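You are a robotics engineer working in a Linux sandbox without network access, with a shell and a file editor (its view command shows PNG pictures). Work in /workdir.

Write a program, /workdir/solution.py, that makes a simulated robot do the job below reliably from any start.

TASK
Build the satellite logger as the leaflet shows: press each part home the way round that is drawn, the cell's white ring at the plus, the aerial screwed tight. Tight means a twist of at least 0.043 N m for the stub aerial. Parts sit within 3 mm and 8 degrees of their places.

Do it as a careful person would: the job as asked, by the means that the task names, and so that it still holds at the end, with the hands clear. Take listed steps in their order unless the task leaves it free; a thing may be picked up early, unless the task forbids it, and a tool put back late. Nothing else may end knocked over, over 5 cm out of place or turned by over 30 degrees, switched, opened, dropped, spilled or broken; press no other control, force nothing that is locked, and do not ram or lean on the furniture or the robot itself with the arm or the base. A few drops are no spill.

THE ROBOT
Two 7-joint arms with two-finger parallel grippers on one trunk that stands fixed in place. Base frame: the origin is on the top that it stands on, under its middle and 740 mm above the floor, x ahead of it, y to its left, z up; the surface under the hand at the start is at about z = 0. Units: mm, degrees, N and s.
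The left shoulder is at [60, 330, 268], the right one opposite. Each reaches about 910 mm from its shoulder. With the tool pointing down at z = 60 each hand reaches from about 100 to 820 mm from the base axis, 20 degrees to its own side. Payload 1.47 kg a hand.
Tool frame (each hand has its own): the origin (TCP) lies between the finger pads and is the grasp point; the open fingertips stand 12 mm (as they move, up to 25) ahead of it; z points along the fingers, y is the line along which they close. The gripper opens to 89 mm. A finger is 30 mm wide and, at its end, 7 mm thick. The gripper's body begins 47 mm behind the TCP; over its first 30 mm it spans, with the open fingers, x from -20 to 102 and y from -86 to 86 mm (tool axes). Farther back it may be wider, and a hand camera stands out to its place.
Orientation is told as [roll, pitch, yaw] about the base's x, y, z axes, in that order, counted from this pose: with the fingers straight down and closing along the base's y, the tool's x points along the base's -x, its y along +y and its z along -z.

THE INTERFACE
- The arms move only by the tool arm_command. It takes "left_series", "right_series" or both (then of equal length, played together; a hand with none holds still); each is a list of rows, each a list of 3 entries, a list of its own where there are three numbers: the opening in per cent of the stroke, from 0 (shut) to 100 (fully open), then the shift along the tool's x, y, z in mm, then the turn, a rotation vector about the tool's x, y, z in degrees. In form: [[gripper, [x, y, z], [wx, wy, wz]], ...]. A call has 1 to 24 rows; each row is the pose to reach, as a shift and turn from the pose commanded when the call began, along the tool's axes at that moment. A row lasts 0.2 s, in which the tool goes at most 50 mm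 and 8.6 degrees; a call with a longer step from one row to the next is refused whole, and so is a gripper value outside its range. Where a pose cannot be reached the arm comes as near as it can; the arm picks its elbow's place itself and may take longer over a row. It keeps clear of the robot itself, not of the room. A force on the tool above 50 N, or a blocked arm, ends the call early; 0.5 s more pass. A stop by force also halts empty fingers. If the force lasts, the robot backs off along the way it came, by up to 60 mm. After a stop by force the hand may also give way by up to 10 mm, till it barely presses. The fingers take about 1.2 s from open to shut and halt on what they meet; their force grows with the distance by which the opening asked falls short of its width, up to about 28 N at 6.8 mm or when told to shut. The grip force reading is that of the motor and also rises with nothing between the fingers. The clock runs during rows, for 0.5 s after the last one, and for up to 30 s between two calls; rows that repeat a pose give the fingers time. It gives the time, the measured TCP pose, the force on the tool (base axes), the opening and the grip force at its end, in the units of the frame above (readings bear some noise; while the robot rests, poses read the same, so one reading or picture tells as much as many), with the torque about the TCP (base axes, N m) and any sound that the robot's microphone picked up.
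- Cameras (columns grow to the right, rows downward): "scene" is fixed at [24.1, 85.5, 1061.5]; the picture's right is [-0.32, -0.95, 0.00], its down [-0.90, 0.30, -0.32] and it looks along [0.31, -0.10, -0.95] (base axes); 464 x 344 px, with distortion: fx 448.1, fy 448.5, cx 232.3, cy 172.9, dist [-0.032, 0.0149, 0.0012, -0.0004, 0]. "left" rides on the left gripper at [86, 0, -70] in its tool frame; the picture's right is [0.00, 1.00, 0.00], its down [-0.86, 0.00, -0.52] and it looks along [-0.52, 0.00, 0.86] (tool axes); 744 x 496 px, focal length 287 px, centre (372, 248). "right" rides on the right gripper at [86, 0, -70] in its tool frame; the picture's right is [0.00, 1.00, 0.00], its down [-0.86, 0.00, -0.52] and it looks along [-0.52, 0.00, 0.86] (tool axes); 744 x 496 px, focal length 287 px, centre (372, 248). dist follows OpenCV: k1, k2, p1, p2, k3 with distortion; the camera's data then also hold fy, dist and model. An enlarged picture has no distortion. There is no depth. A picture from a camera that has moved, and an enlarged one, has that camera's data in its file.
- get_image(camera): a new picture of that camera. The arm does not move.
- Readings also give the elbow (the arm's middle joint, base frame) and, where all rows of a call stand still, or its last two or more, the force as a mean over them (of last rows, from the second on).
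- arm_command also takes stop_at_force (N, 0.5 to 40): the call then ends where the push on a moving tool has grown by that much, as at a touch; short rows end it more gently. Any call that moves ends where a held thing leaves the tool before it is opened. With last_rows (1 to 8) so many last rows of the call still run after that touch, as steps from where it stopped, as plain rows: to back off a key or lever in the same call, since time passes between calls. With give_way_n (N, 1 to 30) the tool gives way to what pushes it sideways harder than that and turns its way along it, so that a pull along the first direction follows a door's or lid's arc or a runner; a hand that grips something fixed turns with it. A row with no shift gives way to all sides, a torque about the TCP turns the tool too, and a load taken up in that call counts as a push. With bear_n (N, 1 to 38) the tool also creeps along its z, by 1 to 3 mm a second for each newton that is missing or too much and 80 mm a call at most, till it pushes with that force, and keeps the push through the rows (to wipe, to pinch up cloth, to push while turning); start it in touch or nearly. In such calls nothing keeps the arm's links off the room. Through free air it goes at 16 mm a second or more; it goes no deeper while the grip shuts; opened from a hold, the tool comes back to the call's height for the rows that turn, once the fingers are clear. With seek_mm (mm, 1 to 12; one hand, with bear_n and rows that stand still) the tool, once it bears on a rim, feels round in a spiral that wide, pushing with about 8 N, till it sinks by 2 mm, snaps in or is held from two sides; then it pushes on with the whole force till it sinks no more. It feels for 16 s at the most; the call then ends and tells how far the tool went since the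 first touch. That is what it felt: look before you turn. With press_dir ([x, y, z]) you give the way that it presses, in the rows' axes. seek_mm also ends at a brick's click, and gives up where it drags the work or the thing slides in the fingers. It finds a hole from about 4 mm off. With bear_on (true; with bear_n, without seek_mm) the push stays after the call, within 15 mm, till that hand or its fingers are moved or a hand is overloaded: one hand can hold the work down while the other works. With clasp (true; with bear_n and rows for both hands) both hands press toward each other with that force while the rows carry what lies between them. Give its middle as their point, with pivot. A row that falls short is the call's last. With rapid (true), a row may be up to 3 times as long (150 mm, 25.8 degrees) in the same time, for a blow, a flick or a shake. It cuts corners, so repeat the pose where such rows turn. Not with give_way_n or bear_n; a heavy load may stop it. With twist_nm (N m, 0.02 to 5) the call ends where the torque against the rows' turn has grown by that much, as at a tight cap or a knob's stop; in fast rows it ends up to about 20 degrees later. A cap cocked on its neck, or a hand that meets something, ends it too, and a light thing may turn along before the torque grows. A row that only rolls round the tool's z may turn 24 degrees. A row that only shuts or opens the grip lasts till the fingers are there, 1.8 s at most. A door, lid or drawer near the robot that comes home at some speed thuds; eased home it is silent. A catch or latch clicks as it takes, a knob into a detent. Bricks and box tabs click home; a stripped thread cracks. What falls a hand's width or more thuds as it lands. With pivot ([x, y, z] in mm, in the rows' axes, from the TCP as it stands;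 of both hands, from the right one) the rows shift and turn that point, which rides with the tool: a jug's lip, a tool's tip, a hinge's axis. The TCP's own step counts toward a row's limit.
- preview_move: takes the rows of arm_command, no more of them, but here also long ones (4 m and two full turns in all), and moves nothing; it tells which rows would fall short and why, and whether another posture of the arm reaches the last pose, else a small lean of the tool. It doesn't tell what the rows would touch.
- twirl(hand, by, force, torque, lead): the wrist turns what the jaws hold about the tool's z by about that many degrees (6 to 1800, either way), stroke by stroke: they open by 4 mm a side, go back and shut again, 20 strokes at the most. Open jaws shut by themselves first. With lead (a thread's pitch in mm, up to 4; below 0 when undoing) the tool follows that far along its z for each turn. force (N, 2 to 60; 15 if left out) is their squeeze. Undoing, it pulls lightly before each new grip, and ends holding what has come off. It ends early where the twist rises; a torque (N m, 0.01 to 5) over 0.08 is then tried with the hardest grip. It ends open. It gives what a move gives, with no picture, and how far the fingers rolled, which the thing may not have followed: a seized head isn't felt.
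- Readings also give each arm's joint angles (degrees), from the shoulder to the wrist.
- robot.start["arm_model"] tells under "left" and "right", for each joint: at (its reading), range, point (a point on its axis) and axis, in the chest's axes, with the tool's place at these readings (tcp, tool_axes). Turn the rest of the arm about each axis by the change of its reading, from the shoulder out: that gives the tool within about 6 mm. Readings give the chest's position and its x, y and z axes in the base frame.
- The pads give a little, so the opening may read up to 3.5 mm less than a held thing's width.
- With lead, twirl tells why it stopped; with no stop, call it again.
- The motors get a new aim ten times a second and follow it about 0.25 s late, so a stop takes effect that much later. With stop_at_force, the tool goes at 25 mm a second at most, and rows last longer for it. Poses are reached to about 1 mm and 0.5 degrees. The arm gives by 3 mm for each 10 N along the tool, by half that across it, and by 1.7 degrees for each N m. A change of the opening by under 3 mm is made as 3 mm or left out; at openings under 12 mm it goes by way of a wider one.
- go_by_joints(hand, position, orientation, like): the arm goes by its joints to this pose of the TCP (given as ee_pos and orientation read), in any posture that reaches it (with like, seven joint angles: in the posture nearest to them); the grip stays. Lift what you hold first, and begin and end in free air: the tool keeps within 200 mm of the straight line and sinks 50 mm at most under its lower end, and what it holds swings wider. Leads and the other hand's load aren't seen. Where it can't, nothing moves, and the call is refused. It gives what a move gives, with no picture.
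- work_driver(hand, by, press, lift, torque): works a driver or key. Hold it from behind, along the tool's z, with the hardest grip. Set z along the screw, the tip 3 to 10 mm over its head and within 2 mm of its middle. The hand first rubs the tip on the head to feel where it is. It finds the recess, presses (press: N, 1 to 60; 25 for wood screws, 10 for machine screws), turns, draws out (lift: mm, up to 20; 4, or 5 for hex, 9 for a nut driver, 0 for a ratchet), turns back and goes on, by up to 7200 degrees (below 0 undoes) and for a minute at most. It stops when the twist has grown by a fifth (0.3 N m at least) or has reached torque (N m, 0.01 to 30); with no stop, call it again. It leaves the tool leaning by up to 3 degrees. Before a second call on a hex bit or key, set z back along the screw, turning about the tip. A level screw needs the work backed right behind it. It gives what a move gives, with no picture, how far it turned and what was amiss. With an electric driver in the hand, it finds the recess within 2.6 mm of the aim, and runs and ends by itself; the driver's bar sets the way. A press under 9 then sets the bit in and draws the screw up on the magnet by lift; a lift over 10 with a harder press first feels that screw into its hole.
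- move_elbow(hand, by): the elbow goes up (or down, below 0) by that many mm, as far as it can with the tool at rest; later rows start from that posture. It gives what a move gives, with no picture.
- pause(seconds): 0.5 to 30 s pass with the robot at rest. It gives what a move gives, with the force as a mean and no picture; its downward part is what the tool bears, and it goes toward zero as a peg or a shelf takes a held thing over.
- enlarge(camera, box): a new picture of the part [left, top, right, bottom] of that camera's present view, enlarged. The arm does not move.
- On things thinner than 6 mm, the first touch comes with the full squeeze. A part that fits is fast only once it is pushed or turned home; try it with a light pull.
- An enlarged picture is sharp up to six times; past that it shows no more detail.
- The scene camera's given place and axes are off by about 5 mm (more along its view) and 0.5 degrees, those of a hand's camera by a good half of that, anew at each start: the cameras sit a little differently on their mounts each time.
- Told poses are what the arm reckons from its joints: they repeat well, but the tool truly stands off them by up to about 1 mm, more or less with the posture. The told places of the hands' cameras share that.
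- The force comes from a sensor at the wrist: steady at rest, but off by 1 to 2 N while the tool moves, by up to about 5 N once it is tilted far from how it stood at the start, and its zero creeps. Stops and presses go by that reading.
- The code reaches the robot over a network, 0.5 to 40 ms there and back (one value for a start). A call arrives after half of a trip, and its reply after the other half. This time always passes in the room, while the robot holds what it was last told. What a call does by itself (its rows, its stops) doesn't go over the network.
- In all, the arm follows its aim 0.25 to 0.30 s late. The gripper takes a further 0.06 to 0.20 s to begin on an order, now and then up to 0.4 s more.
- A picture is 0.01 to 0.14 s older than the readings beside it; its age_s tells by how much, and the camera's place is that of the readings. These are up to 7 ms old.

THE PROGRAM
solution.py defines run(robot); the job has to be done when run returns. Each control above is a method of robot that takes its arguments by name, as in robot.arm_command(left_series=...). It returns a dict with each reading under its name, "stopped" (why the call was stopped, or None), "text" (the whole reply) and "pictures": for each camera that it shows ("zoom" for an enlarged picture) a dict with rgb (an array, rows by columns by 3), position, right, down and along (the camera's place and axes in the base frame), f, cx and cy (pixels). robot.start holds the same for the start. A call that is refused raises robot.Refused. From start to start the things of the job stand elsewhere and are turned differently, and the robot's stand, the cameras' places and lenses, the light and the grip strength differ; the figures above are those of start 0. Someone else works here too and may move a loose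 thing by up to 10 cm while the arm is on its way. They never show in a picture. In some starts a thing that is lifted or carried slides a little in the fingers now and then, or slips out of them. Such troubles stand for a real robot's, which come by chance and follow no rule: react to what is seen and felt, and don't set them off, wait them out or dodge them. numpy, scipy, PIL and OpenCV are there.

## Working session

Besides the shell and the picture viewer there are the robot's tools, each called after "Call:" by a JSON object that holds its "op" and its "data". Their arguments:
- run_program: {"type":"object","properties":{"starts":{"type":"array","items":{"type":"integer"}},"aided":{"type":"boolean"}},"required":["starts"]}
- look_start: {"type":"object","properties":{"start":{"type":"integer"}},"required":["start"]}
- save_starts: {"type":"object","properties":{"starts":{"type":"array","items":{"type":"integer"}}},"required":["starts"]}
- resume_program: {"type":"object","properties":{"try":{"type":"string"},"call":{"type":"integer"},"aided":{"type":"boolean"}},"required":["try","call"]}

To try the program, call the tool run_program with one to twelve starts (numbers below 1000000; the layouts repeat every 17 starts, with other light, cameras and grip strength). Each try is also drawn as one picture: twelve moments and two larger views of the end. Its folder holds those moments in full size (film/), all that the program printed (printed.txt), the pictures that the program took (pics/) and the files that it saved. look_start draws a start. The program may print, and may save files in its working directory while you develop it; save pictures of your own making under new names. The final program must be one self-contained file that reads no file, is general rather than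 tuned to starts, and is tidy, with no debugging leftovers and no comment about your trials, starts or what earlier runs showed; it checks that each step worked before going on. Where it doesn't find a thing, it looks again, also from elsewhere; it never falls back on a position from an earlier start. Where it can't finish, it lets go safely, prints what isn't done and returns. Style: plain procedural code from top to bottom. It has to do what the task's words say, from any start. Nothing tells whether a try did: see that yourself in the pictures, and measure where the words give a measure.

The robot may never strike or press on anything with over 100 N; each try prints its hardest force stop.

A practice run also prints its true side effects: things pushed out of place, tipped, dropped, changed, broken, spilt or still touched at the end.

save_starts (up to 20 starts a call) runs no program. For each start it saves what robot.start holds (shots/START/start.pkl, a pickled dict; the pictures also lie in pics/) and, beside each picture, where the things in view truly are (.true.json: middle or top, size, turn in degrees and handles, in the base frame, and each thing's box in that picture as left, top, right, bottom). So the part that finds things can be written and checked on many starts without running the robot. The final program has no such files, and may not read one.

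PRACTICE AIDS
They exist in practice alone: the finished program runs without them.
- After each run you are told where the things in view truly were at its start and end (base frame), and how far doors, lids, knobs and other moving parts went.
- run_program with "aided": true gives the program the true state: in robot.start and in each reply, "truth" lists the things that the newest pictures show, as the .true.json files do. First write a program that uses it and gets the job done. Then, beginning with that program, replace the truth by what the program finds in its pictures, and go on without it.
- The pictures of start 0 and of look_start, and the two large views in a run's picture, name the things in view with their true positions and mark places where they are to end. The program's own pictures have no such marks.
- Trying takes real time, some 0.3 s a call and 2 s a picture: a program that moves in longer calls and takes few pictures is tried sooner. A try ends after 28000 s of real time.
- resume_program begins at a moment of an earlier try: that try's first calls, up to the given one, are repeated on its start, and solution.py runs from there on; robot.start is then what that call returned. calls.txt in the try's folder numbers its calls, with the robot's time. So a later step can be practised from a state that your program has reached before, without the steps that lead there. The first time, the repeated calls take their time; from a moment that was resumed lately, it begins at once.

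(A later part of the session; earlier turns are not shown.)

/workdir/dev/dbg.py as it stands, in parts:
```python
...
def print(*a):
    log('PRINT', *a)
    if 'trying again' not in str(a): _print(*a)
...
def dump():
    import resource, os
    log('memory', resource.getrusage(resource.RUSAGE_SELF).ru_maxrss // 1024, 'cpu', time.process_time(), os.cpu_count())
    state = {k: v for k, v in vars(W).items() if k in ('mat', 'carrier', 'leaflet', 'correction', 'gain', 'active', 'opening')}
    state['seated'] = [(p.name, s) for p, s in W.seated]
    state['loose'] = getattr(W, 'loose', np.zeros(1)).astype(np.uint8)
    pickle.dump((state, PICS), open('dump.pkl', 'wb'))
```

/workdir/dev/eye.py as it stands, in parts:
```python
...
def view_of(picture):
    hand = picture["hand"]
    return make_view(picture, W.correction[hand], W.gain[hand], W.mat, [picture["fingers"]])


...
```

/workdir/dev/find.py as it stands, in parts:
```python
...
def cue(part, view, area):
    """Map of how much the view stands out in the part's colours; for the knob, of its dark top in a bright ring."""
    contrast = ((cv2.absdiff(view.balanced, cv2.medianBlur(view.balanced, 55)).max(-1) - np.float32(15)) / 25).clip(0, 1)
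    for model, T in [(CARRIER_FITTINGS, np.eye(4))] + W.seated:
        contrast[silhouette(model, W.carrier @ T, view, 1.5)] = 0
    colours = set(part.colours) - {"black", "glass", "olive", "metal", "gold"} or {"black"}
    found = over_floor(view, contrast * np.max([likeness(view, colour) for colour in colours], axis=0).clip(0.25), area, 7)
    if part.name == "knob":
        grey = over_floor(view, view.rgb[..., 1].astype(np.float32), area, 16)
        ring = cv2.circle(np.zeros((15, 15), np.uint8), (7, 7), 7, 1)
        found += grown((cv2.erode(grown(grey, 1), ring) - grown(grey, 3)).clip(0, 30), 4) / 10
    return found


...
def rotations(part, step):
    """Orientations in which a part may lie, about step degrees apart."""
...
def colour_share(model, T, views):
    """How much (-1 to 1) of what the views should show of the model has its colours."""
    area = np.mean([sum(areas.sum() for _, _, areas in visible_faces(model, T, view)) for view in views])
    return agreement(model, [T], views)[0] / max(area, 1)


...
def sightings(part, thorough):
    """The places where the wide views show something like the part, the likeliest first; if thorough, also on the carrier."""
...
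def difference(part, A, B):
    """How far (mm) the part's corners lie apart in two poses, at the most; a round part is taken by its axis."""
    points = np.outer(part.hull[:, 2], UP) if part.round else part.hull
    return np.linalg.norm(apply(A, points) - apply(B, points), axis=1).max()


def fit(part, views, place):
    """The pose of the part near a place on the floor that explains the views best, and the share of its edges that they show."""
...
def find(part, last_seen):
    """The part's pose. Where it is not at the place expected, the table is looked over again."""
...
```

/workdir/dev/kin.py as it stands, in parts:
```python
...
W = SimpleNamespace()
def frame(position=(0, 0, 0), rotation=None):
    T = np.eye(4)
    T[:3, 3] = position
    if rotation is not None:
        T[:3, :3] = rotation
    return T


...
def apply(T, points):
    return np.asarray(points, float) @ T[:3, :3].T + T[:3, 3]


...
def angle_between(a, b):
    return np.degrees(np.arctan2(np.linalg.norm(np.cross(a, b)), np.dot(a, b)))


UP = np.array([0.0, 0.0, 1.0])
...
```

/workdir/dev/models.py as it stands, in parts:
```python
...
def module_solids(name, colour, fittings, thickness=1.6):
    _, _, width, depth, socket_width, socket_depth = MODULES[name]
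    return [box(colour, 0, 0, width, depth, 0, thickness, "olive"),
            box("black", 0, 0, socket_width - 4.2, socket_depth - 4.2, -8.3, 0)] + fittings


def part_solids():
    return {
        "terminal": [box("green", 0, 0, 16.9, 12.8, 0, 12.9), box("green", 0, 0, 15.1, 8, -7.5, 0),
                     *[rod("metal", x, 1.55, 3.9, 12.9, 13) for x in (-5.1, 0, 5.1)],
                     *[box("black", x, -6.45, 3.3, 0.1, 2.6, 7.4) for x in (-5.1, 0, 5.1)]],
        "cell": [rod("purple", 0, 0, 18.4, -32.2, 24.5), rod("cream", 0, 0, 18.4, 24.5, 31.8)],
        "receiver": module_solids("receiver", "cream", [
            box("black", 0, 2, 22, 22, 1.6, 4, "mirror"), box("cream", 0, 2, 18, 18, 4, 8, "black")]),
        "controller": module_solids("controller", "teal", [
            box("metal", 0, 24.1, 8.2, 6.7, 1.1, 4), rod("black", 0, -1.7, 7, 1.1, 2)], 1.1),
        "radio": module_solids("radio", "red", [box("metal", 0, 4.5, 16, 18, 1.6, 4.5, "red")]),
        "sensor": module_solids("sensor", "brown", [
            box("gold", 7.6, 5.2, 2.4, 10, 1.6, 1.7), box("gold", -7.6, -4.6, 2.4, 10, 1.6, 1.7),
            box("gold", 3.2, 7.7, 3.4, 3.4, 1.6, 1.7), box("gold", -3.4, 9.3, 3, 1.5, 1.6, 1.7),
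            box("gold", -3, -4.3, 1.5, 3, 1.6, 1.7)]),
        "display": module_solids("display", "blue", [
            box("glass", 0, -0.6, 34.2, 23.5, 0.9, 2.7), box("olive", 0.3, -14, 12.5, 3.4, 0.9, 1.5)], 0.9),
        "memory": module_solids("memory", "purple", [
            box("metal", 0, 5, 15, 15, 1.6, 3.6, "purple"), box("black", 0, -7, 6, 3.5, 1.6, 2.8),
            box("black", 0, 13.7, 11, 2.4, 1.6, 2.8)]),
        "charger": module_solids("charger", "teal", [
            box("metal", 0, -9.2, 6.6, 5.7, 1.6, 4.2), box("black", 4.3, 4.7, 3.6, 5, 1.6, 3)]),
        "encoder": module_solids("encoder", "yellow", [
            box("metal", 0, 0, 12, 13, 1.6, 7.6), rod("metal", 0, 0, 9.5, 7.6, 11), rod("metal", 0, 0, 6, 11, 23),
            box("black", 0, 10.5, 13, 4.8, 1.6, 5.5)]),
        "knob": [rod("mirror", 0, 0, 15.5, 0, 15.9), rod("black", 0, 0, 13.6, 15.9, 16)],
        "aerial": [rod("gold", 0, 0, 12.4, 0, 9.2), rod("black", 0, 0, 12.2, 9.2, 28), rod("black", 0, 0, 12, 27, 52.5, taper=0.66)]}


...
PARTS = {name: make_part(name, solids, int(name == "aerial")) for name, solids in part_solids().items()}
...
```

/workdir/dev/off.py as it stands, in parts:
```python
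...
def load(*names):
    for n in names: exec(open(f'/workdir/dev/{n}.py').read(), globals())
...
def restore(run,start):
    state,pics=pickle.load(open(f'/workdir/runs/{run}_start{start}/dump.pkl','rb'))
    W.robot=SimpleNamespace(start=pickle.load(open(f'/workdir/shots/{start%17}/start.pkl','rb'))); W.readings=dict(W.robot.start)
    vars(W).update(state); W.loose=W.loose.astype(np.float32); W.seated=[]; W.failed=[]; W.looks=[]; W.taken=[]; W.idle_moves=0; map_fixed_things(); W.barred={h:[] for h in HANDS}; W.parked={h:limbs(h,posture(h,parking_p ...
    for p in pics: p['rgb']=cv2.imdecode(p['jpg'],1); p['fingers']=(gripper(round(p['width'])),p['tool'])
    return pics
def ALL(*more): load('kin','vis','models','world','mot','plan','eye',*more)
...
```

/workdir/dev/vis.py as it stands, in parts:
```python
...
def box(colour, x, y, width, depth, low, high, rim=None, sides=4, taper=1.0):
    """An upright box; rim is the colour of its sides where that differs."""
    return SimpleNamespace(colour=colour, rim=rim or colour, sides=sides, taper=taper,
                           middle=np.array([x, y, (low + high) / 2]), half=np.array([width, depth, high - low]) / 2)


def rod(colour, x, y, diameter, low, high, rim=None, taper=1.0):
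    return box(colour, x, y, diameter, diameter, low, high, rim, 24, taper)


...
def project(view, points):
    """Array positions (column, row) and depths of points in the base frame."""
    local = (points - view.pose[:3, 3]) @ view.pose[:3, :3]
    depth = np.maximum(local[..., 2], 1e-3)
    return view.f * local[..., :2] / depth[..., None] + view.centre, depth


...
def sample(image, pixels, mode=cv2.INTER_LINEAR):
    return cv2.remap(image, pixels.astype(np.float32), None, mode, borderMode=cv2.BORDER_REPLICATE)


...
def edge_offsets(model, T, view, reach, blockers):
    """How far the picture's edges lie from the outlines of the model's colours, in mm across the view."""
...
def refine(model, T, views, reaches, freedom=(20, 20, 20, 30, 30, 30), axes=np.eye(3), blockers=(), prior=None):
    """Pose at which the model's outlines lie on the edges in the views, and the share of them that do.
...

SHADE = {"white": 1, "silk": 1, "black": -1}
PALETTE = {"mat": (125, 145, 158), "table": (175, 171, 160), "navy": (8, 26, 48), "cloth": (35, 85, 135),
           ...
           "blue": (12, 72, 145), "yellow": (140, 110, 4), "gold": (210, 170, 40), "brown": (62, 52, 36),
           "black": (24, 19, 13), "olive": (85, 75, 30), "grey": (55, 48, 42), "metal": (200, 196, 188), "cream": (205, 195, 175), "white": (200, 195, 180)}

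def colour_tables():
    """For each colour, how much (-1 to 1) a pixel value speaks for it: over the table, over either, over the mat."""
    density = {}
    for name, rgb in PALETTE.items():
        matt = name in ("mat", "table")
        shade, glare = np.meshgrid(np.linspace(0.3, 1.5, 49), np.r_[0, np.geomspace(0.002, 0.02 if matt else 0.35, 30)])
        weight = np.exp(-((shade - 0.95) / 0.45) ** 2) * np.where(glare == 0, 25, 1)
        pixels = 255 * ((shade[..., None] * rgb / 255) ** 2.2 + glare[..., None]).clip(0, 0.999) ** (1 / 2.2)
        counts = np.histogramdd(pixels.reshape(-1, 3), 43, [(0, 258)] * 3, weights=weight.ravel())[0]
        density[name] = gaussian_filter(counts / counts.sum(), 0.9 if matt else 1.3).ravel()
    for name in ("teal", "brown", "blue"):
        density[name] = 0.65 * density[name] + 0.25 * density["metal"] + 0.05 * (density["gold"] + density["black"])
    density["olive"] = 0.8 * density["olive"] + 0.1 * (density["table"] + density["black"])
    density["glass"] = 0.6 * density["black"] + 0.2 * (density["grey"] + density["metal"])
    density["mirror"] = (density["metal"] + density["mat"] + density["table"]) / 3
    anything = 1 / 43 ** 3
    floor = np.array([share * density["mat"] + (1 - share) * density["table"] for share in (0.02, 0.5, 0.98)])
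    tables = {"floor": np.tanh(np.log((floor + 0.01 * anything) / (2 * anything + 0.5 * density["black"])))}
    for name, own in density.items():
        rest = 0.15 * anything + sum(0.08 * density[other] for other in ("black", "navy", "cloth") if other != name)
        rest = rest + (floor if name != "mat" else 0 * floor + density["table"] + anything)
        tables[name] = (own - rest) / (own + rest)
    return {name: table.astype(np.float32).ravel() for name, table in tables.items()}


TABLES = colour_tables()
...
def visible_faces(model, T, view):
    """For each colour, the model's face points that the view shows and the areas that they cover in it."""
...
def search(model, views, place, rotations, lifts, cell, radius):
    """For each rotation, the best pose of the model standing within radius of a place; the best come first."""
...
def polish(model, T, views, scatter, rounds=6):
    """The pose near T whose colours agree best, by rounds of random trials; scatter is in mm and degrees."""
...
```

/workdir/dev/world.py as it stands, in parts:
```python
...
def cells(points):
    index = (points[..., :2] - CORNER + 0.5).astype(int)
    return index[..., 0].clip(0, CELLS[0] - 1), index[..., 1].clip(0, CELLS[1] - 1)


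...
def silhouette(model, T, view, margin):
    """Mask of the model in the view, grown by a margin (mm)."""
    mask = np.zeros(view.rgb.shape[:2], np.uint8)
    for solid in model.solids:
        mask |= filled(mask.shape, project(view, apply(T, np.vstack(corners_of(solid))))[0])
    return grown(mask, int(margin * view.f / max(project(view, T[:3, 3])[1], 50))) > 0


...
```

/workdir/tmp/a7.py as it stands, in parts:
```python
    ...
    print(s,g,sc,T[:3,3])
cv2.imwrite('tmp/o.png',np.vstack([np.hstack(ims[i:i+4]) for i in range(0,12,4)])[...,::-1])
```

Call:
{"op": "run_program", "data": {"starts": [46,47,48,49,50], "aided": true}}

```text
start 46: the program ran to its end; ended at 166 s after 141 calls; force stops 0; side effects: none; picture: runs/037_start46/film.png
truly, at the start (base frame, mm): carrier board middle [308.0, 82.0, 29.0], turned -90.0 degrees; logger controller middle [49.0, 148.0, 6.0], turned 33.0 degrees; logger display middle [253.0, 327.0, 18.0], turned -90.0 degrees; satellite receiver middle [223.0, 441.0, 16.0], turned 87.0 degrees; motion sensor middle [333.0, 257.0, 18.0], turned -90.0 degrees; memory module middle [389.0, 443.0, 14.0], turned 55.0 degrees; radio module middle [115.0, 105.0, 7.0], turned 63.0 degrees; charging module middle [384.0, -272.0, 14.0], turned 129.0 degrees; menu encoder middle [273.0, -145.0, 16.0], turned -107.0 degrees; screw terminal middle [411.0, -114.0, 15.0], turned 44.0 degrees; screw terminal middle [320.0, -298.0, 15.0], turned 122.0 degrees; menu knob middle [103.0, -39.0, 8.0], turned -122.0 degrees; stub aerial middle [323.0, -233.0, 36.0], turned -90.0 degrees; logger cell middle [410.0, -172.0, 17.0], turned -147.0 degrees; leaflet middle [607.0, 33.0, 133.0], turned -91.0 degrees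; logger work board middle [338.0, 82.0, 9.0], turned -90.0 degrees
truly, at the end (base frame, mm): carrier board middle [308.0, 82.0, 29.0], turned -90.0 degrees; logger controller middle [49.0, 148.0, 6.0], turned 33.0 degrees; logger display middle [253.0, 327.0, 18.0], turned -90.0 degrees; satellite receiver middle [223.0, 441.0, 16.0], turned 87.0 degrees; motion sensor middle [333.0, 257.0, 18.0], turned -90.0 degrees; memory module middle [389.0, 443.0, 14.0], turned 55.0 degrees; radio module middle [115.0, 105.0, 7.0], turned 63.0 degrees; charging module middle [384.0, -272.0, 14.0], turned 129.0 degrees; menu encoder middle [273.0, -145.0, 16.0], turned -107.0 degrees; screw terminal middle [411.0, -114.0, 15.0], turned 44.0 degrees; screw terminal middle [320.0, -298.0, 15.0], turned 122.0 degrees; menu knob middle [103.0, -39.0, 8.0], turned -122.0 degrees; stub aerial middle [323.0, -233.0, 36.0], turned -90.0 degrees; logger cell middle [410.0, -172.0, 17.0], turned -147.0 degrees; blue work t-shirt middle [351.0, -427.0, 44.0], its own corners (two of the hem, then the upper outer ends) [[343.0, -333.0, 3.0], [370.0, -438.0, 2.0], [221.0, -346.0, 12.0], [410.0, -358.0, 1.0]], the middle of its top edge [319.0, -537.0, 5.0], 12% lying open

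start 47: the program ran to its end; ended at 197 s after 152 calls; force stops 0; side effects: none; picture: runs/037_start47/film.png
truly, at the start (base frame, mm): carrier board middle [258.0, -18.0, 29.0], turned -90.0 degrees; logger controller middle [70.0, 239.0, 6.0], turned 94.0 degrees; logger display middle [203.0, 227.0, 18.0], turned -90.0 degrees; satellite receiver middle [333.0, 266.0, 16.0], turned 134.0 degrees; motion sensor middle [283.0, 157.0, 18.0], turned -90.0 degrees; memory module middle [123.0, 38.0, 6.0], turned -31.0 degrees; radio module middle [76.0, 110.0, 7.0], turned -178.0 degrees; charging module middle [249.0, -373.0, 14.0], turned -161.0 degrees; menu encoder middle [296.0, -369.0, 16.0], turned 134.0 degrees; screw terminal middle [384.0, -47.0, 15.0], turned 171.0 degrees; screw terminal middle [366.0, -343.0, 15.0], turned -117.0 degrees; menu knob middle [390.0, -294.0, 16.0], turned -105.0 degrees; stub aerial middle [273.0, -333.0, 36.0], turned -90.0 degrees; logger cell middle [344.0, -243.0, 21.0], turned -90.0 degrees; leaflet middle [549.0, -87.0, 133.0], turned -92.0 degrees; logger work board middle [288.0, -18.0, 9.0], turned -90.0 degrees
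truly, at the end (base frame, mm): carrier board middle [258.0, -18.0, 29.0], turned -90.0 degrees; logger controller middle [70.0, 239.0, 6.0], turned 94.0 degrees; logger display middle [203.0, 227.0, 18.0], turned -90.0 degrees; satellite receiver middle [333.0, 266.0, 16.0], turned 134.0 degrees; motion sensor middle [283.0, 157.0, 18.0], turned -90.0 degrees; memory module middle [123.0, 38.0, 6.0], turned -31.0 degrees; radio module middle [76.0, 110.0, 7.0], turned -178.0 degrees; charging module middle [249.0, -373.0, 14.0], turned -161.0 degrees; menu encoder middle [296.0, -369.0, 16.0], turned 134.0 degrees; screw terminal middle [384.0, -47.0, 15.0], turned 171.0 degrees; screw terminal middle [366.0, -343.0, 15.0], turned -117.0 degrees; menu knob middle [390.0, -294.0, 16.0], turned -105.0 degrees; stub aerial middle [273.0, -333.0, 36.0], turned -90.0 degrees; logger cell middle [344.0, -243.0, 21.0], turned -90.0 degrees; blue work t-shirt middle [301.0, -527.0, 44.0], its own corners (two of the hem, then the upper outer ends) [[293.0, -433.0, 3.0], [320.0, -538.0, 2.0], [172.0, -446.0, 12.0], [360.0, -458.0, 1.0]], the middle of its top edge [269.0, -637.0, 5.0], 12% lying open

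start 48: the program ran to its end; ended at 190 s after 149 calls; force stops 0; side effects: none; picture: runs/037_start48/film.png
truly, at the start (base frame, mm): carrier board middle [308.0, -168.0, 29.0], turned -90.0 degrees; logger display middle [253.0, 77.0, 18.0], turned -90.0 degrees; motion sensor middle [333.0, 7.0, 18.0], turned -90.0 degrees; memory module middle [281.0, 192.0, 14.0], turned 163.0 degrees; radio module middle [126.0, 175.0, 7.0], turned -143.0 degrees; charging module middle [216.0, -450.0, 14.0], turned -79.0 degrees; menu encoder middle [203.0, -333.0, 15.0], turned 176.0 degrees; screw terminal middle [505.0, -218.0, 9.0], turned -90.0 degrees; screw terminal middle [369.0, -525.0, 15.0], turned -80.0 degrees; menu knob middle [224.0, -528.0, 16.0], turned -32.0 degrees; stub aerial middle [323.0, -483.0, 36.0], turned -90.0 degrees; logger cell middle [444.0, -425.0, 17.0], turned -136.0 degrees; logger work board middle [338.0, -168.0, 9.0], turned -90.0 degrees; leaflet middle [608.0, -168.0, 133.0], turned -90.0 degrees; blue work t-shirt middle [351.0, -677.0, 44.0], its own corners (two of the hem, then the upper outer ends) [[342.0, -583.0, 3.0], [370.0, -688.0, 2.0], [221.0, -596.0, 12.0], [410.0, -608.0, 1.0]], the middle of its top edge [318.0, -787.0, 5.0], 12% lying open
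truly, at the end (base frame, mm): carrier board middle [308.0, -168.0, 29.0], turned -90.0 degrees; logger controller middle [97.0, -112.0, 6.0], turned 111.0 degrees; logger display middle [253.0, 77.0, 18.0], turned -90.0 degrees; satellite receiver middle [168.0, -87.0, 8.0], turned -178.0 degrees; motion sensor middle [333.0, 7.0, 18.0], turned -90.0 degrees; memory module middle [281.0, 192.0, 14.0], turned 163.0 degrees; radio module middle [126.0, 175.0, 7.0], turned -143.0 degrees; charging module middle [216.0, -450.0, 14.0], turned -79.0 degrees; menu encoder middle [203.0, -333.0, 15.0], turned 176.0 degrees; screw terminal middle [505.0, -218.0, 9.0], turned -90.0 degrees; screw terminal middle [369.0, -525.0, 15.0], turned -80.0 degrees; menu knob middle [224.0, -528.0, 16.0], turned -32.0 degrees; stub aerial middle [323.0, -483.0, 36.0], turned -90.0 degrees; logger cell middle [444.0, -425.0, 17.0], turned -136.0 degrees; blue work t-shirt middle [351.0, -677.0, 44.0], its own corners (two of the hem, then the upper outer ends) [[342.0, -583.0, 3.0], [370.0, -688.0, 2.0], [221.0, -596.0, 12.0], [410.0, -608.0, 1.0]], the middle of its top edge [318.0, -787.0, 5.0], 12% lying open

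start 49: the program ran to its end; ended at 167 s after 142 calls; force stops 0; side effects: none; picture: runs/037_start49/film.png
truly, at the start (base frame, mm): carrier board middle [308.0, 32.0, 29.0], turned -90.0 degrees; logger controller middle [387.0, 280.0, 14.0], turned -140.0 degrees; logger display middle [253.0, 277.0, 18.0], turned -90.0 degrees; satellite receiver middle [178.0, 98.0, 8.0], turned -132.0 degrees; motion sensor middle [333.0, 207.0, 18.0], turned -90.0 degrees; memory module middle [113.0, 90.0, 6.0], turned 48.0 degrees; radio module middle [212.0, 399.0, 15.0], turned 53.0 degrees; charging module middle [62.0, -150.0, 6.0], turned 139.0 degrees; menu encoder middle [436.0, -203.0, 16.0], turned -128.0 degrees; screw terminal middle [348.0, -147.0, 15.0], turned -90.0 degrees; screw terminal middle [398.0, -338.0, 15.0], turned -117.0 degrees; menu knob middle [237.0, -135.0, 16.0], turned -35.0 degrees; stub aerial middle [323.0, -283.0, 36.0], turned -90.0 degrees; logger cell middle [394.0, -193.0, 21.0], turned -90.0 degrees; leaflet middle [623.0, 133.0, 133.0], turned -90.0 degrees; logger work board middle [338.0, 32.0, 9.0], turned -90.0 degrees
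truly, at the end (base frame, mm): carrier board middle [308.0, 32.0, 29.0], turned -90.0 degrees; logger controller middle [387.0, 280.0, 14.0], turned -140.0 degrees; logger display middle [253.0, 277.0, 18.0], turned -90.0 degrees; satellite receiver middle [178.0, 98.0, 8.0], turned -132.0 degrees; motion sensor middle [333.0, 207.0, 18.0], turned -90.0 degrees; memory module middle [113.0, 90.0, 6.0], turned 48.0 degrees; radio module middle [212.0, 399.0, 15.0], turned 53.0 degrees; charging module middle [62.0, -150.0, 6.0], turned 139.0 degrees; menu encoder middle [436.0, -203.0, 16.0], turned -128.0 degrees; screw terminal middle [348.0, -147.0, 15.0], turned -90.0 degrees; screw terminal middle [398.0, -338.0, 15.0], turned -117.0 degrees; menu knob middle [237.0, -135.0, 16.0], turned -35.0 degrees; stub aerial middle [323.0, -283.0, 36.0], turned -90.0 degrees; logger cell middle [394.0, -193.0, 21.0], turned -90.0 degrees; blue work t-shirt middle [351.0, -477.0, 44.0], its own corners (two of the hem, then the upper outer ends) [[342.0, -383.0, 3.0], [370.0, -488.0, 2.0], [221.0, -396.0, 12.0], [410.0, -408.0, 1.0]], the middle of its top edge [318.0, -587.0, 5.0], 12% lying open

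start 50: the program ran to its end; ended at 168 s after 141 calls; force stops 0; side effects: none; picture: runs/037_start50/film.png
truly, at the start (base frame, mm): carrier board middle [349.0, 72.0, 29.0], turned -2.0 degrees; logger controller middle [190.0, 323.0, 6.0], turned 5.0 degrees; logger display middle [253.0, 277.0, 18.0], turned -90.0 degrees; satellite receiver middle [281.0, 332.0, 16.0], turned -172.0 degrees; motion sensor middle [333.0, 207.0, 18.0], turned -90.0 degrees; memory module middle [148.0, 207.0, 6.0], turned 30.0 degrees; radio module middle [333.0, 347.0, 19.0], turned -90.0 degrees; charging module middle [282.0, -335.0, 14.0], turned -15.0 degrees; menu encoder middle [262.0, -94.0, 16.0], turned 160.0 degrees; screw terminal middle [344.0, -39.0, 15.0], turned 78.0 degrees; screw terminal middle [174.0, -161.0, 9.0], turned 81.0 degrees; menu knob middle [202.0, -284.0, 16.0], turned 1.0 degrees; stub aerial middle [323.0, -283.0, 36.0], turned -90.0 degrees; logger cell middle [366.0, -252.0, 17.0], turned 119.0 degrees; logger work board middle [338.0, 32.0, 9.0], turned -90.0 degrees; leaflet middle [609.0, 61.0, 133.0], turned -89.0 degrees
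truly, at the end (base frame, mm): carrier board middle [349.0, 72.0, 29.0], turned -2.0 degrees; logger controller middle [190.0, 323.0, 6.0], turned 5.0 degrees; logger display middle [253.0, 277.0, 18.0], turned -90.0 degrees; satellite receiver middle [281.0, 332.0, 16.0], turned -172.0 degrees; motion sensor middle [333.0, 207.0, 18.0], turned -90.0 degrees; memory module middle [148.0, 207.0, 6.0], turned 30.0 degrees; radio module middle [333.0, 347.0, 19.0], turned -90.0 degrees; charging module middle [282.0, -335.0, 14.0], turned -15.0 degrees; menu encoder middle [262.0, -94.0, 16.0], turned 160.0 degrees; screw terminal middle [344.0, -39.0, 15.0], turned 78.0 degrees; screw terminal middle [174.0, -161.0, 9.0], turned 81.0 degrees; menu knob middle [202.0, -284.0, 16.0], turned 1.0 degrees; stub aerial middle [323.0, -283.0, 36.0], turned -90.0 degrees; logger cell middle [366.0, -252.0, 17.0], turned 119.0 degrees; blue work t-shirt middle [351.0, -477.0, 44.0], its own corners (two of the hem, then the upper outer ends) [[342.0, -383.0, 3.0], [370.0, -488.0, 2.0], [221.0, -396.0, 12.0], [410.0, -408.0, 1.0]], the middle of its top edge [318.0, -587.0, 5.0], 12% lying open; logger work board middle [338.0, 32.0, 9.0], turned -90.0 degrees
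```

```bash
cd /workdir && grep -hE "things|PRINT|REFUSED" runs/03[67]_start*/log.txt | cut -c1-200 | sort | uniq -c | sort -rn | head -20 | awk '{printf "%s ;", $0}'; echo; cat > dev/set.py <<'E'
exec(open('/workdir/dev/off.py').read()); ALL('find')
import glob
def log(*a): pass
def short(n): return ([k for k in ('controller','display','receiver','sensor','memory','radio','charg','encoder','terminal','knob','aerial','cell') if k in n] or [''])[0].replace('charg','charger')
def layout(k):
    """restores layout k; gives [(name, truth, pictures)] in the order of the steps"""
    s=34+k; run=glob.glob(f'/workdir/runs/03[567]_start{s}')[0].split('/')[-1][:3]
    pics=restore(run,s); n=[i for i,p in enumerate(pics) if p['point'] is None]
    W.views=[view_of(pics[i]) for i in n]; items={}
    for p in pics:
        if p['label']: items.setdefault(str(p['label']),(short(p['label']['name']),p['label'],[]))[2].append(p)
    return sorted(items.values(),key=lambda it:list(PARTS).index(it[0]))
E
cat > tmp/g1.py <<'E'
exec(open('dev/set.py').read())
mode=sys.argv[2]; only=sys.argv[3:]; R={}
for k in range(int(sys.argv[1]),17,2):
    out=[]
    for n,t,ps in layout(k):
        c=np.array(t['centre']); part=PARTS[n]; tag='%s%s'%(n[:4],'T'*int(W.floor[cells(c)]<1))
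        if not only or n in only:
            if 'r' in mode:
                r=sightings(part,False); b=[(i,round(np.linalg.norm((p-c)[:2]))) for i,p in enumerate(r) if np.linalg.norm((p-c)[:2])<20][:1]
                if not b or b[0][0]>(n=='terminal') or b[0][1]>6: out.append(f'{tag} rank{b}')
            if 'f' in mode:
                V=[view_of(p) for p in ps[-3:]]; g=c+[2,-2,0]; g[2]=W.floor[cells(g)]
                T,sh=fit(part,V,g); cs=colour_share(part,T,V); mid=apply(T,(part.hull.min(0)+part.hull.max(0))/2)
                yaw=np.degrees(np.arctan2(T[1,0],T[0,0])); tilt=angle_between(T[:3,2],UP)
                bad=np.linalg.norm(mid-c)>4 or (not part.round and (abs(tilt-t['tilt'])>8 or (abs((yaw-t['yaw']+180)%360-180)>10 and abs(T[2,0])<0.8)))
                R[k,n,tuple(c)]=(T,sh,cs,bad)
                if bad or sh<0.58 or sh+cs/2<0.78: out.append('%s %.2f/%.2f%s'%(tag,sh,cs,' BAD(%.0f,%.0f/%d,%.0f)'%(np.linalg.norm(mid-c),tilt,t['tilt'],(yaw-t['yaw']+180)%360-180) if bad else ''))
        if n!='terminal' or out is None: W.taken.append(c)
        else: TT=globals().setdefault('TT',[]); TT.append(c); W.taken+=TT[-2:] if len(TT)%2==0 else []
    print(k,', '.join(out),flush=True)
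if 'f' in mode and not only: pickle.dump(R,open(f'tmp/fits{sys.argv[1]}.pkl','wb'))
E
cat > tmp/par.sh <<'E'
#!/bin/bash
# run a test on both halves of the layouts: tmp/par.sh tmp/g1.py args
export OMP_NUM_THREADS=1 OPENBLAS_NUM_THREADS=1; f=$1; shift
python3 $f 0 "$@" > tmp/o0.txt 2>&1 & python3 $f 1 "$@" > tmp/o1.txt 2>&1; wait; cat tmp/o0.txt tmp/o1.txt | sort -n -s -k1,1
E
chmod +x tmp/par.sh
time tmp/par.sh tmp/g1.py rf
```

```text
      2 [41 65] things 13 ;      2 [40 60] things 13 ;      1 [97 128]    REFUSED go_by_joints it found no way there; nothing moved {'position': array([ 428., -353.,  148.]), 'like': array([ -4., -13.,   0., 145.,   0.,  48., -34.])} [-44.6 -36.8  -1.   98.   -0 ;      1 [85 107] PRINT menu knob no clear way for the arm ;      1 [84 106] PRINT memory module no clear way for the arm ;      1 [83 104] PRINT memory module no clear way for the arm ;      1 [82 103] PRINT memory module no clear way for the arm ;      1 [51 84] PRINT memory module no clear way for the arm ;      1 [43 65] things 13 ;      1 [42 69] things 13 ;      1 [41 67] things 13 ;      1 [41 60] things 13 ;      1 [40 62] things 13 ;      1 [40 61] things 13 ;      1 [40 59] things 13 ;      1 [107 145] PRINT menu knob stopped on the way ;      1 [107 145]    REFUSED go_by_joints it found no way there; nothing moved {'position': array([ 216., -160.,  148.]), 'like': array([ 72.,  13.,   0., 114.,   0.,  53., -48.])} [ 68.2   3.5   4.  126.   - ;      1 [106 143]    REFUSED go_by_joints it found no way there; nothing moved {'position': array([ 216., -160.,  148.]), 'like': array([ 72.,  13.,   0., 114.,   0.,  53., -48.])} [ 68.6  -6.3   3.3 138.1    ;
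Still running in the background as job /tmp/bash_jobs.1000/8e4fdb1faf8f (pid 7937).
```

```bash
cd /workdir && tail -n +2 /tmp/bash_jobs.1000/8e4fdb1faf8f/stdout | cut -c1-300; grep -c "" runs/03[67]_start*/log.txt | tr '\n' ' '; grep -l "no clear way" runs/03[67]_start*/log.txt
```

```text
0 
1 receT 0.55/0.42
2 receT 0.62/0.27, contT rank[(0, 7)], charT 0.62/0.27, knobT 0.26/-0.22 BAD(11,91/0,60)
3 
4 charT 0.70/0.12
5 
6 termT 0.81/0.82 BAD(2,91/90,180), receT rank[(2, 3)], receT 0.64/0.17
7 termT rank[(2, 3)], contT rank[(0, 9)]
8 term rank[(3, 2)], charT rank[(1, 13)]
9 
10 termT rank[(2, 1)], receT rank[(0, 7)], receT 0.59/0.23, char rank[(3, 16)], knobT 0.44/-0.16 BAD(4,30/0,-166)
11 termT 0.24/-0.03 BAD(7,168/90,167)
12 
13 term rank[(3, 1)], contT 0.63/0.46 BAD(3,9/0,1)
14 receT rank[(0, 9)]
15 receT 0.61/0.22
16 knob rank[(1, 13)], knob 0.34/-0.13 BAD(7,143/0,-83)
runs/036_start40/log.txt:3 runs/036_start41/log.txt:4 runs/036_start42/log.txt:7 runs/036_start43/log.txt:3 runs/036_start44/log.txt:3 runs/036_start45/log.txt:3 runs/037_start46/log.txt:3 runs/037_start47/log.txt:3 runs/037_start48/log.txt:3 runs/037_start49/log.txt:7 runs/037_start50/log.txt:3 runs/036_start42/log.txt
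runs/037_start49/log.txt
```

```bash
cd /workdir && cat > tmp/g2.py <<'E'
exec(open('dev/set.py').read())
R={**pickle.load(open('tmp/fits0.pkl','rb')),**pickle.load(open('tmp/fits1.pkl','rb'))}
ims=[]
for a in sys.argv[1:]:
    k,name=a.split(':'); k=int(k)
    its=[it for it in layout(k) if it[0]==name]; n,t,ps=min(its,key=lambda it:it[1]['centre'][2])
    T=R[k,n,tuple(t['centre'])][0]; c=np.array(t['centre'])
    for i,p in enumerate(ps[-3:]):
        v=view_of(p); px,d=project(v,c); r=32*v.f/d; s=125/r; M=np.array([[s,0,125-s*px[0]],[0,s,125-s*px[1]]])
        im=cv2.warpAffine(v.balanced,M,(250,250),flags=cv2.INTER_CUBIC); f=edge_offsets(PARTS[n],T,v,0.5,[])
        if i==1 and f:
            for q in project(v,f.points)[0]*s+M[:,2]: cv2.circle(im,(int(q[0]),int(q[1])),1,(255,0,0),-1)
        cv2.putText(im,a,(2,12),0,0.45,(0,0,255)); ims.append(im)
ims+=[ims[0]*0]*(-len(ims)%6)
cv2.imwrite('tmp/o.png',np.vstack([np.hstack(ims[i:i+6]) for i in range(0,len(ims),6)])[...,::-1])
E
python3 tmp/g2.py 2:knob 10:knob 16:knob 11:terminal 6:terminal 13:controller 1:receiver 4:charger
```

```text
(no output)
```

View /workdir/tmp/o.png

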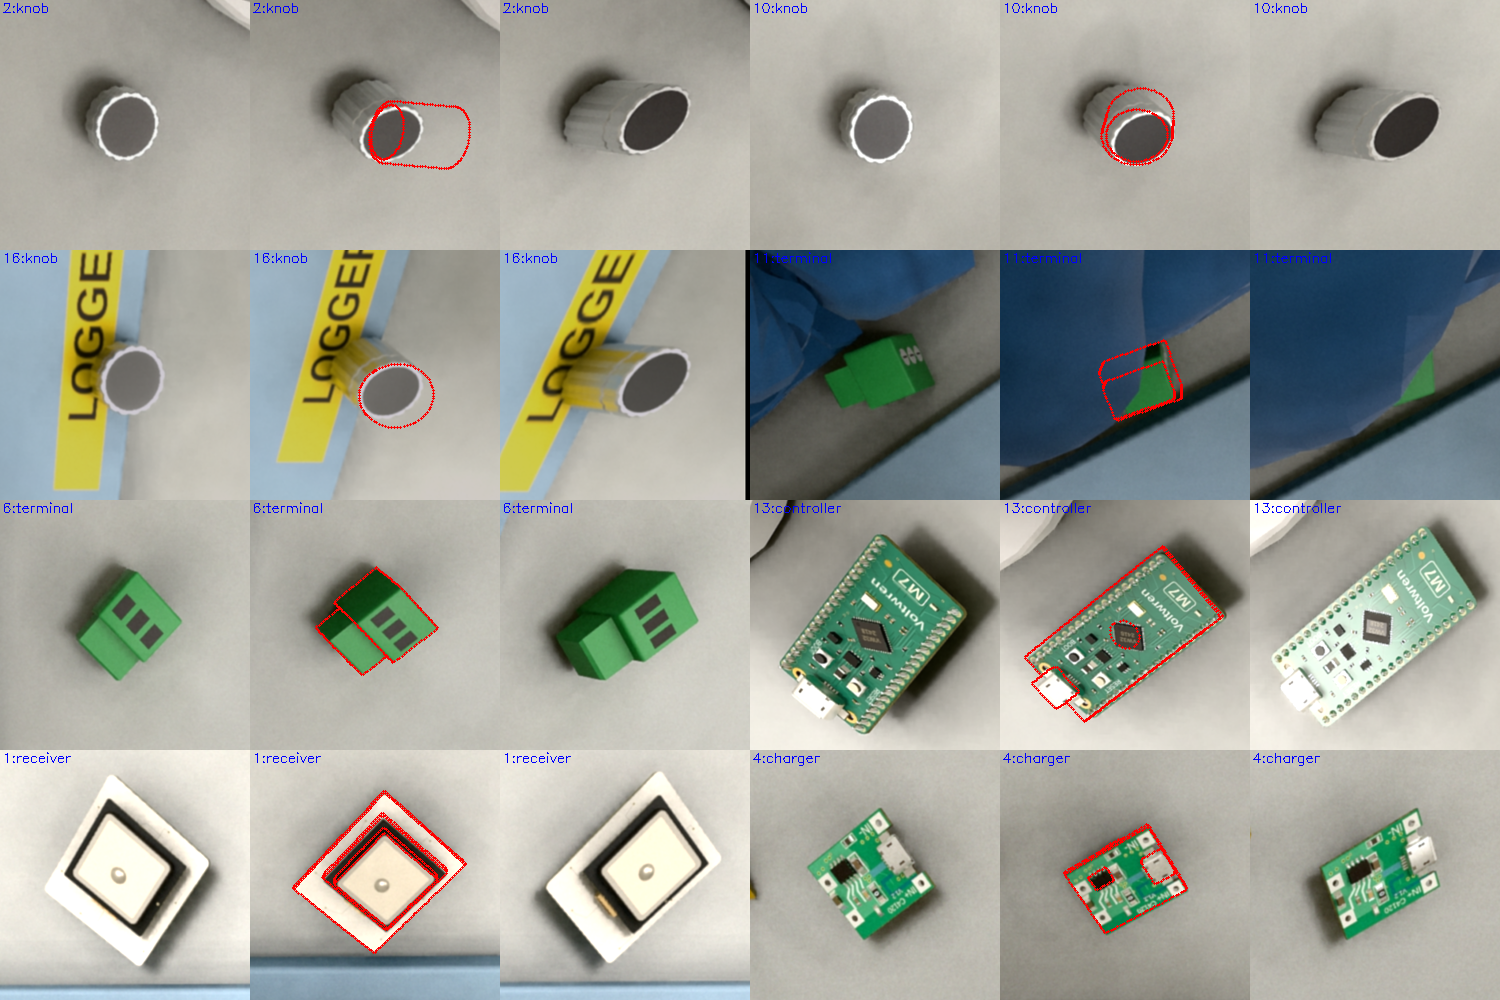

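```bash
cd /workdir && cat > tmp/g3.py <<'E'
# gathers balanced pixel values per (part, colour, ground) at the fitted poses
exec(open('dev/set.py').read())
R={**pickle.load(open('tmp/fits0.pkl','rb')),**pickle.load(open('tmp/fits1.pkl','rb'))}
D={}
for k in range(17):
    for n,t,ps in layout(k):
        T,sh,cs,bad=R[k,n,tuple(t['centre'])]
        if n=='knob': T=frame(np.array(t['centre'])-[0,0,8])
        elif bad: continue
        for p in ps[-3:]:
            v=view_of(p)
            for colour,faces,areas in visible_faces(PARTS[n],T,v):
                px=project(v,apply(T,faces[:,:3]))[0][None]
                D.setdefault((n,str(colour)),[]).append((k,sample(v.balanced,px,cv2.INTER_NEAREST)[0],sample(v.bins.astype(np.float32),px,cv2.INTER_NEAREST)[0].astype(int),areas))
            m=silhouette(PARTS[n],T,v,18)&~silhouette(PARTS[n],T,v,1)
            D.setdefault(('floor','floor'),[]).append((k,v.balanced[m][::60],v.bins[m][::60],np.ones(len(v.bins[m][::60]))))
pickle.dump(D,open('tmp/colours.pkl','wb'))
E
python3 tmp/g3.py; cat > tmp/g4.py <<'E'
exec(open('dev/set.py').read())
D=pickle.load(open('tmp/colours.pkl','rb')); fb=np.concatenate([x[2] for x in D['floor','floor']])
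for (n,c),L in D.items():
    if c=='floor': continue
    b=np.concatenate([x[2] for x in L]); a=np.concatenate([x[3] for x in L]); rgb=np.vstack([x[1] for x in L]); g=b//43**3
    if a.sum()/len(L)<25: continue
    o=np.argsort(rgb.sum(1,dtype=int)); q=[rgb[o[int(len(o)*f)-20:int(len(o)*f)+20]].mean(0).astype(int).tolist() for f in (0.15,0.5,0.85)]
    print('%-10s %-6s %4.0f'%(n,c,a.sum()/len(L)),' '.join('%5.2f'%(np.average(TABLES[c][b[g==j]],weights=a[g==j]) if (g==j).any() else np.nan) for j in (0,2)),'floor',' '.join('%5.2f'%TABLES[c][fb[fb//43**3==j]].mean() for j in (0,2)),q if len(sys.argv)>1 else '')
rgb=np.vstack([x[1] for x in D['floor','floor']])
for j,ref in ((0,171),(2,145)): print(np.percentile(rgb[fb//43**3==j][:,1]/ref,[1,3,10,25,50,75,90,99]))
E
python3 tmp/g4.py v
```

```text
terminal   green   392  0.89  0.95 floor -0.99 -0.99 [[16, 72, 34], [42, 109, 61], [77, 161, 95]]
cell       cream   165 -0.22  0.66 floor -0.53 -1.00 [[117, 122, 120], [180, 177, 166], [239, 230, 213]]
cell       purple 1024   nan  0.90 floor -1.00 -1.00 [[75, 46, 107], [106, 63, 146], [138, 87, 186]]
receiver   black   116  0.75  0.93 floor -0.90 -0.90 [[18, 13, 4], [38, 31, 19], [71, 64, 52]]
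receiver   cream   673  0.21  0.93 floor -0.53 -1.00 [[176, 165, 144], [218, 208, 188], [250, 239, 219]]
receiver   mirror   28 -0.51  0.46 floor -0.31 -0.52 [[80, 72, 54], [141, 128, 106], [193, 181, 159]]
receiver   olive    26  0.00  0.68 floor -0.72 -0.95 [[80, 80, 61], [142, 141, 126], [201, 195, 180]]
controller black    36  0.10  0.82 floor -0.90 -0.90 [[46, 42, 31], [75, 70, 57], [116, 109, 91]]
controller metal    60  0.24  0.82 floor -0.29 -1.00 [[122, 130, 115], [205, 197, 180], [255, 255, 255]]
controller teal    871  0.61  0.83 floor -0.72 -0.95 [[45, 113, 82], [91, 147, 112], [183, 198, 168]]
radio      metal   255  0.19  0.88 floor -0.29 -1.00 [[186, 177, 161], [219, 210, 193], [255, 255, 255]]
radio      red     358  0.85  0.90 floor -0.99 -1.00 [[145, 25, 8], [182, 34, 18], [182, 100, 87]]
sensor     brown   294   nan  0.80 floor -0.64 -0.94 [[84, 73, 54], [116, 104, 84], [202, 186, 150]]
sensor     gold     63   nan  0.97 floor -0.99 -0.99 [[187, 153, 61], [245, 206, 70], [253, 232, 85]]
display    blue    266   nan  0.52 floor -0.72 -0.94 [[11, 71, 153], [33, 91, 167], [148, 163, 193]]
display    glass   756   nan  0.73 floor -0.70 -0.91 [[26, 14, 13], [35, 26, 24], [77, 73, 62]]
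display    olive    38   nan  0.62 floor -0.72 -0.95 [[53, 43, 26], [81, 71, 58], [128, 106, 72]]
memory     black    47  0.64  0.83 floor -0.90 -0.90 [[24, 18, 13], [39, 30, 35], [86, 73, 86]]
memory     metal   200  0.14  0.93 floor -0.29 -1.00 [[199, 191, 174], [226, 223, 209], [255, 255, 255]]
memory     purple  390  0.86  0.88 floor -1.00 -1.00 [[82, 19, 122], [97, 29, 143], [128, 69, 173]]
charger    metal    41 -0.07  0.73 floor -0.29 -1.00 [[110, 120, 111], [182, 178, 163], [221, 223, 217]]
charger    teal    352  0.25  0.59 floor -0.72 -0.95 [[20, 114, 74], [84, 152, 108], [175, 192, 169]]
encoder    black   160  0.78  0.81 floor -0.90 -0.90 [[17, 12, 3], [25, 23, 14], [62, 59, 39]]
encoder    metal   140 -0.29  0.41 floor -0.29 -1.00 [[100, 101, 89], [137, 139, 133], [198, 192, 180]]
encoder    olive    48 -0.11  0.07 floor -0.72 -0.95 [[73, 70, 39], [135, 131, 91], [184, 177, 127]]
encoder    yellow  159  0.98  0.96 floor -0.96 -0.99 [[87, 67, 7], [136, 108, 17], [150, 127, 60]]
knob       black   132  0.35  0.85 floor -0.90 -0.90 [[28, 23, 13], [39, 35, 27], [105, 102, 98]]
knob       mirror  153 -0.32 -0.18 floor -0.31 -0.52 [[71, 80, 79], [111, 120, 117], [152, 151, 144]]
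aerial     black   288   nan  0.89 floor -0.90 -0.90 [[5, 7, 6], [12, 16, 15], [29, 31, 30]]
aerial     gold     51   nan -0.75 floor -0.99 -0.99 [[11, 9, 4], [26, 24, 13], [45, 41, 17]]
radio      black    67   nan  0.86 floor -0.90 -0.90 [[-9223372036854775808, -9223372036854775808, -9223372036854775808], [8, 7, 5], [21, 26, 27]]
[0.3  0.46 0.68 0.91 1.06 1.19 1.3  1.47]
[0.06 0.17 0.68 0.91 1.06 1.19 1.28 1.43]/workdir/tmp/g4.py:7: RuntimeWarning: Mean of empty slice.
  o=np.argsort(rgb.sum(1,dtype=int)); q=[rgb[o[int(len(o)*f)-20:int(len(o)*f)+20]].mean(0).astype(int).tolist() for f in (0.15,0.5,0.85)]
numpy/_core/_methods.py:136: RuntimeWarning: invalid value encountered in divide
  ret = um.true_divide(
/workdir/tmp/g4.py:7: RuntimeWarning: invalid value encountered in cast
  o=np.argsort(rgb.sum(1,dtype=int)); q=[rgb[o[int(len(o)*f)-20:int(len(o)*f)+20]].mean(0).astype(int).tolist() for f in (0.15,0.5,0.85)]
```

```bash
cd /workdir && python3 - <<'E'
s=open('dev/vis.py').read()
s=s.replace('SHADE = {"white": 1, "silk": 1, "black": -1}','SHADE = {"white": 1, "silk": 1, "black": -1, "slate": -1}')
s=s.replace('''"black": (24, 19, 13), "olive": (85, 75, 30), "grey": (55, 48, 42), "metal": (200, 196, 188), "cream": (205, 195, 175), "white": (200, 195, 180)}''',
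'''"black": (24, 19, 13), "olive": (85, 75, 30), "grey": (55, 48, 42), "slate": (80, 77, 74),
           "metal": (200, 196, 188), "cream": (215, 205, 185), "white": (200, 195, 180)}''')
s=s.replace('''        weight = np.exp(-((shade - 0.95) / 0.45) ** 2) * np.where(glare == 0, 25, 1)
''','''        weight = (np.exp(-((shade - 1.05) / 0.36) ** 2) + 0.04 if matt else np.exp(-((shade - 0.95) / 0.45) ** 2)) * np.where(glare == 0, 25, 1)
''')
s=s.replace('''    density["mirror"] = (density["metal"] + density["mat"] + density["table"]) / 3
''','''    density["slate"] += density["black"]
    density["mirror"] = (density["metal"] + 2 * density["mat"] + 2 * density["table"]) / 3
''')
open('dev/vis.py','w').write(s)
s=open('dev/models.py').read()
s=s.replace('box("black", x, -6.45, 3.3, 0.1, 2.6, 7.4)','box("slate", x, -6.45, 3.3, 0.1, 2.6, 7.4)').replace('rod("black", 0, 0, 13.6, 15.9, 16)','rod("slate", 0, 0, 13.6, 15.9, 16)')
s=s.replace('box(colour, 0, 0, width, depth, 0, thickness, "olive")','box(colour, 0, 0, width, depth, 0, thickness, colour if colour == "cream" else "olive")')
open('dev/models.py','w').write(s)
s=open('dev/find.py').read()
s=s.replace('{"black", "glass", "olive", "metal", "gold"} or {"black"}','{"black", "slate", "glass", "olive", "metal", "gold"} or {"black"}')
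open('dev/find.py','w').write(s)
E
sed -i "s/if bad or sh<0.58 or sh+cs\/2<0.78:/if bad or sh<0.6 or sh+cs\/2<0.85:/" tmp/g1.py; time tmp/par.sh tmp/g1.py f knob receiver terminal
```

```text
0 rece 0.59/0.45
1 receT 0.61/0.41
2 receT 0.61/0.23
3 
4 
5 
6 termT 0.82/0.83 BAD(2,91/90,180), receT 0.69/0.12
7 
8 
9 
10 receT 0.59/0.19, knobT 0.72/0.26
11 termT 0.21/0.00 BAD(14,167/90,167)
12 
13 
14 receT 0.68/0.21
15 receT 0.66/0.17
16 knob 0.41/0.22 BAD(6,35/0,-53)
real	1m47.781s
user	2m56.664s
sys	0m2.365s
```

```bash
cd /workdir && cat > tmp/g5.py <<'E'
exec(open('dev/set.py').read())
for a in sys.argv[1:]:
    k,name=a.split(':'); k=int(k)
    n,t,ps=min([it for it in layout(k) if it[0]==name],key=lambda it:it[1]['centre'][2]); part=model=PARTS[n]
    views=[view_of(p) for p in ps[-3:]]; c=np.array(t['centre']); place=c+[2,-2,0]; place[2]=W.floor[cells(place)]; picks=[]; print(a,c,t['yaw'],place)
    for sc, T in search(model.rough, views, place, rotations(part,15), (0, 5, 10), 1.6, np.clip(0.6 * part.size, 12, 26)):
        if len(picks) < 8 and all(difference(part, T, pick) > 9 for _,pick in picks): picks.append((sc,T))
    if n=='knob': picks.append((0,frame(c-[0,0,8])))
    for sc,T0 in picks:
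        T = polish(model.rough, T0, views, (1.5, 1.5, 2, 8, 8, 6))
        for reaches in ((2, 2, 1.5, 1.2), (1.2, 1, 0.7, 0.6)): T, share = refine(model, T, views, reaches, (2, 2, 2, 6, 6, 6))
        print('  %4.0f'%sc,round(angle_between(T0[:3,2],UP)),(apply(T0,part.middle)-c).round(),T[2,:3].round(1),(apply(T,part.middle)-c).round(),'%.2f %.2f'%(share,colour_share(model,T,views)))
E
python3 tmp/g5.py 16:knob 6:terminal
```

```text
16:knob [ 202. -284.   16.] 1.0 [ 204. -286.    8.]
    54 68 [-4.  7.  2.] [-0.8 -0.1  0.6] [-4.  5.  2.] 0.27 0.21
    50 45 [-4. -3.  3.] [-0.5  0.2  0.9] [-4.  0. -2.] 0.37 0.18
    49 68 [-5.  2.  7.] [-0.9 -0.   0.5] [-5.  2.  8.] 0.27 0.17
    44 90 [-3.  5. 10.] [-1.  -0.1  0.2] [-4.  4. 10.] 0.26 0.17
    31 90 [-3. -2. 10.] [-0.8  0.3  0.5] [-4. -1.  4.] 0.23 0.16
    30 22 [-2.  4.  2.] [-0.6 -0.1  0.8] [-4.  4. -1.] 0.41 0.22
    28 45 [-1. -5.  3.] [-0.3  0.2  0.9] [-2. -2.  2.] 0.29 0.18
    24 158 [-2.  1.  7.] [-0.6  0.1 -0.8] [-4. -0.  6.] 0.24 0.07
     0 0 [ 0.  0. -0.] [ 0. -0.  1.] [-0.  1. -0.] 0.76 0.06
6:terminal [ 157. -220.    7.] 139.0 [ 159. -222.    0.]
   351 90 [-1. -0. -1.] [-0. -1. -0.] [-1. -0. -2.] 0.74 0.95
   313 90 [-1. -0. -1.] [ 0.  1. -0.] [-1. -0. -1.] 0.82 0.83
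   277 90 [ 1. -1.  1.] [-1.   0.2 -0. ] [-1.  0. -2.] 0.63 0.80
   263 90 [-0.  0. -1.] [-0.3  0.9 -0.2] [-2.  1. -4.] 0.32 0.67
   260 90 [-1.  2. -1.] [ 0.1  1.  -0.1] [ 0.  1. -2.] 0.44 0.70
   247 68 [-0. -3.  1.] [-0. -1. -0.] [-1. -0. -2.] 0.74 0.95
   246 90 [ 2. -0.  1.] [ 0.9  0.4 -0.1] [ 0.  1. -1.] 0.30 0.64
   244 112 [ 1. -1.  2.] [ 0.  1. -0.] [-1. -0. -1.] 0.81 0.83
```

```bash
cd /workdir && python3 - <<'E'
s=open('dev/vis.py').read()
s=s.replace(', "black": -1, "slate": -1}',', "black": -1}')
s=s.replace('''    density["mirror"] = (density["metal"] + 2 * density["mat"] + 2 * density["table"]) / 3
''','')
s=s.replace('''    return {name: table.astype''','''    tables["mirror"] = -0.5 * tables["black"].clip(0)
    return {name: table.astype''')
open('dev/vis.py','w').write(s)
E
python3 tmp/g5.py 16:knob 6:terminal | cut -c1-90 | awk 'NR%10<5'; sed -i "s/if bad or sh<0.6 or sh+cs\/2<0.85:/if bad or sh<0.6 or sh+cs\/2<0.85 or n=='knob':/" tmp/g1.py; time tmp/par.sh tmp/g1.py f knob receiver terminal
```

```text
16:knob [ 202. -284.   16.] 1.0 [ 204. -286.    8.]
    58 0 [ 0.  1. -0.] [ 0. -0.  1.] [-0.  1. -0.] 0.77 0.23
    48 68 [-8.  6.  2.] [-1.   0.   0.3] [-9.  7.  2.] 0.28 0.16
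    47 45 [-4. -3.  3.] [-0.5  0.1  0.9] [-4. -0. -2.] 0.40 0.20
     0 0 [ 0.  0. -0.] [ 0. -0.  1.] [-0.  1. -0.] 0.75 0.23
6:terminal [ 157. -220.    7.] 139.0 [ 159. -222.    0.]
   351 90 [-1. -0. -1.] [-0. -1. -0.] [-1. -0. -2.] 0.74 0.95
   313 90 [-1. -0. -1.] [ 0.  1. -0.] [-1. -0. -1.] 0.82 0.83
   277 90 [ 1. -1.  1.] [-1.   0.2 -0. ] [-1.  0. -2.] 0.63 0.80
0 rece 0.59/0.45, knob 0.72/0.37
1 receT 0.61/0.41, knob 0.72/0.38
2 receT 0.58/0.24, knobT 0.77/0.22
3 knob 0.76/0.37
4 knob 0.71/0.35
5 knob 0.67/0.38
6 termT 0.82/0.83 BAD(2,91/90,180), receT 0.69/0.13, knobT 0.73/0.35
7 knobT 0.73/0.34
8 knob 0.74/0.38
9 knob 0.74/0.36
10 receT 0.59/0.20, knobT 0.71/0.26
11 termT 0.22/-0.02 BAD(13,168/90,167), knob 0.72/0.39
12 knobT 0.72/0.35
13 knob 0.75/0.40
14 receT 0.68/0.21, knob 0.52/0.36
15 receT 0.66/0.18, knob 0.77/0.38
16 knob 0.77/0.23
real	1m48.392s
user	3m0.300s
sys	0m1.978s
```

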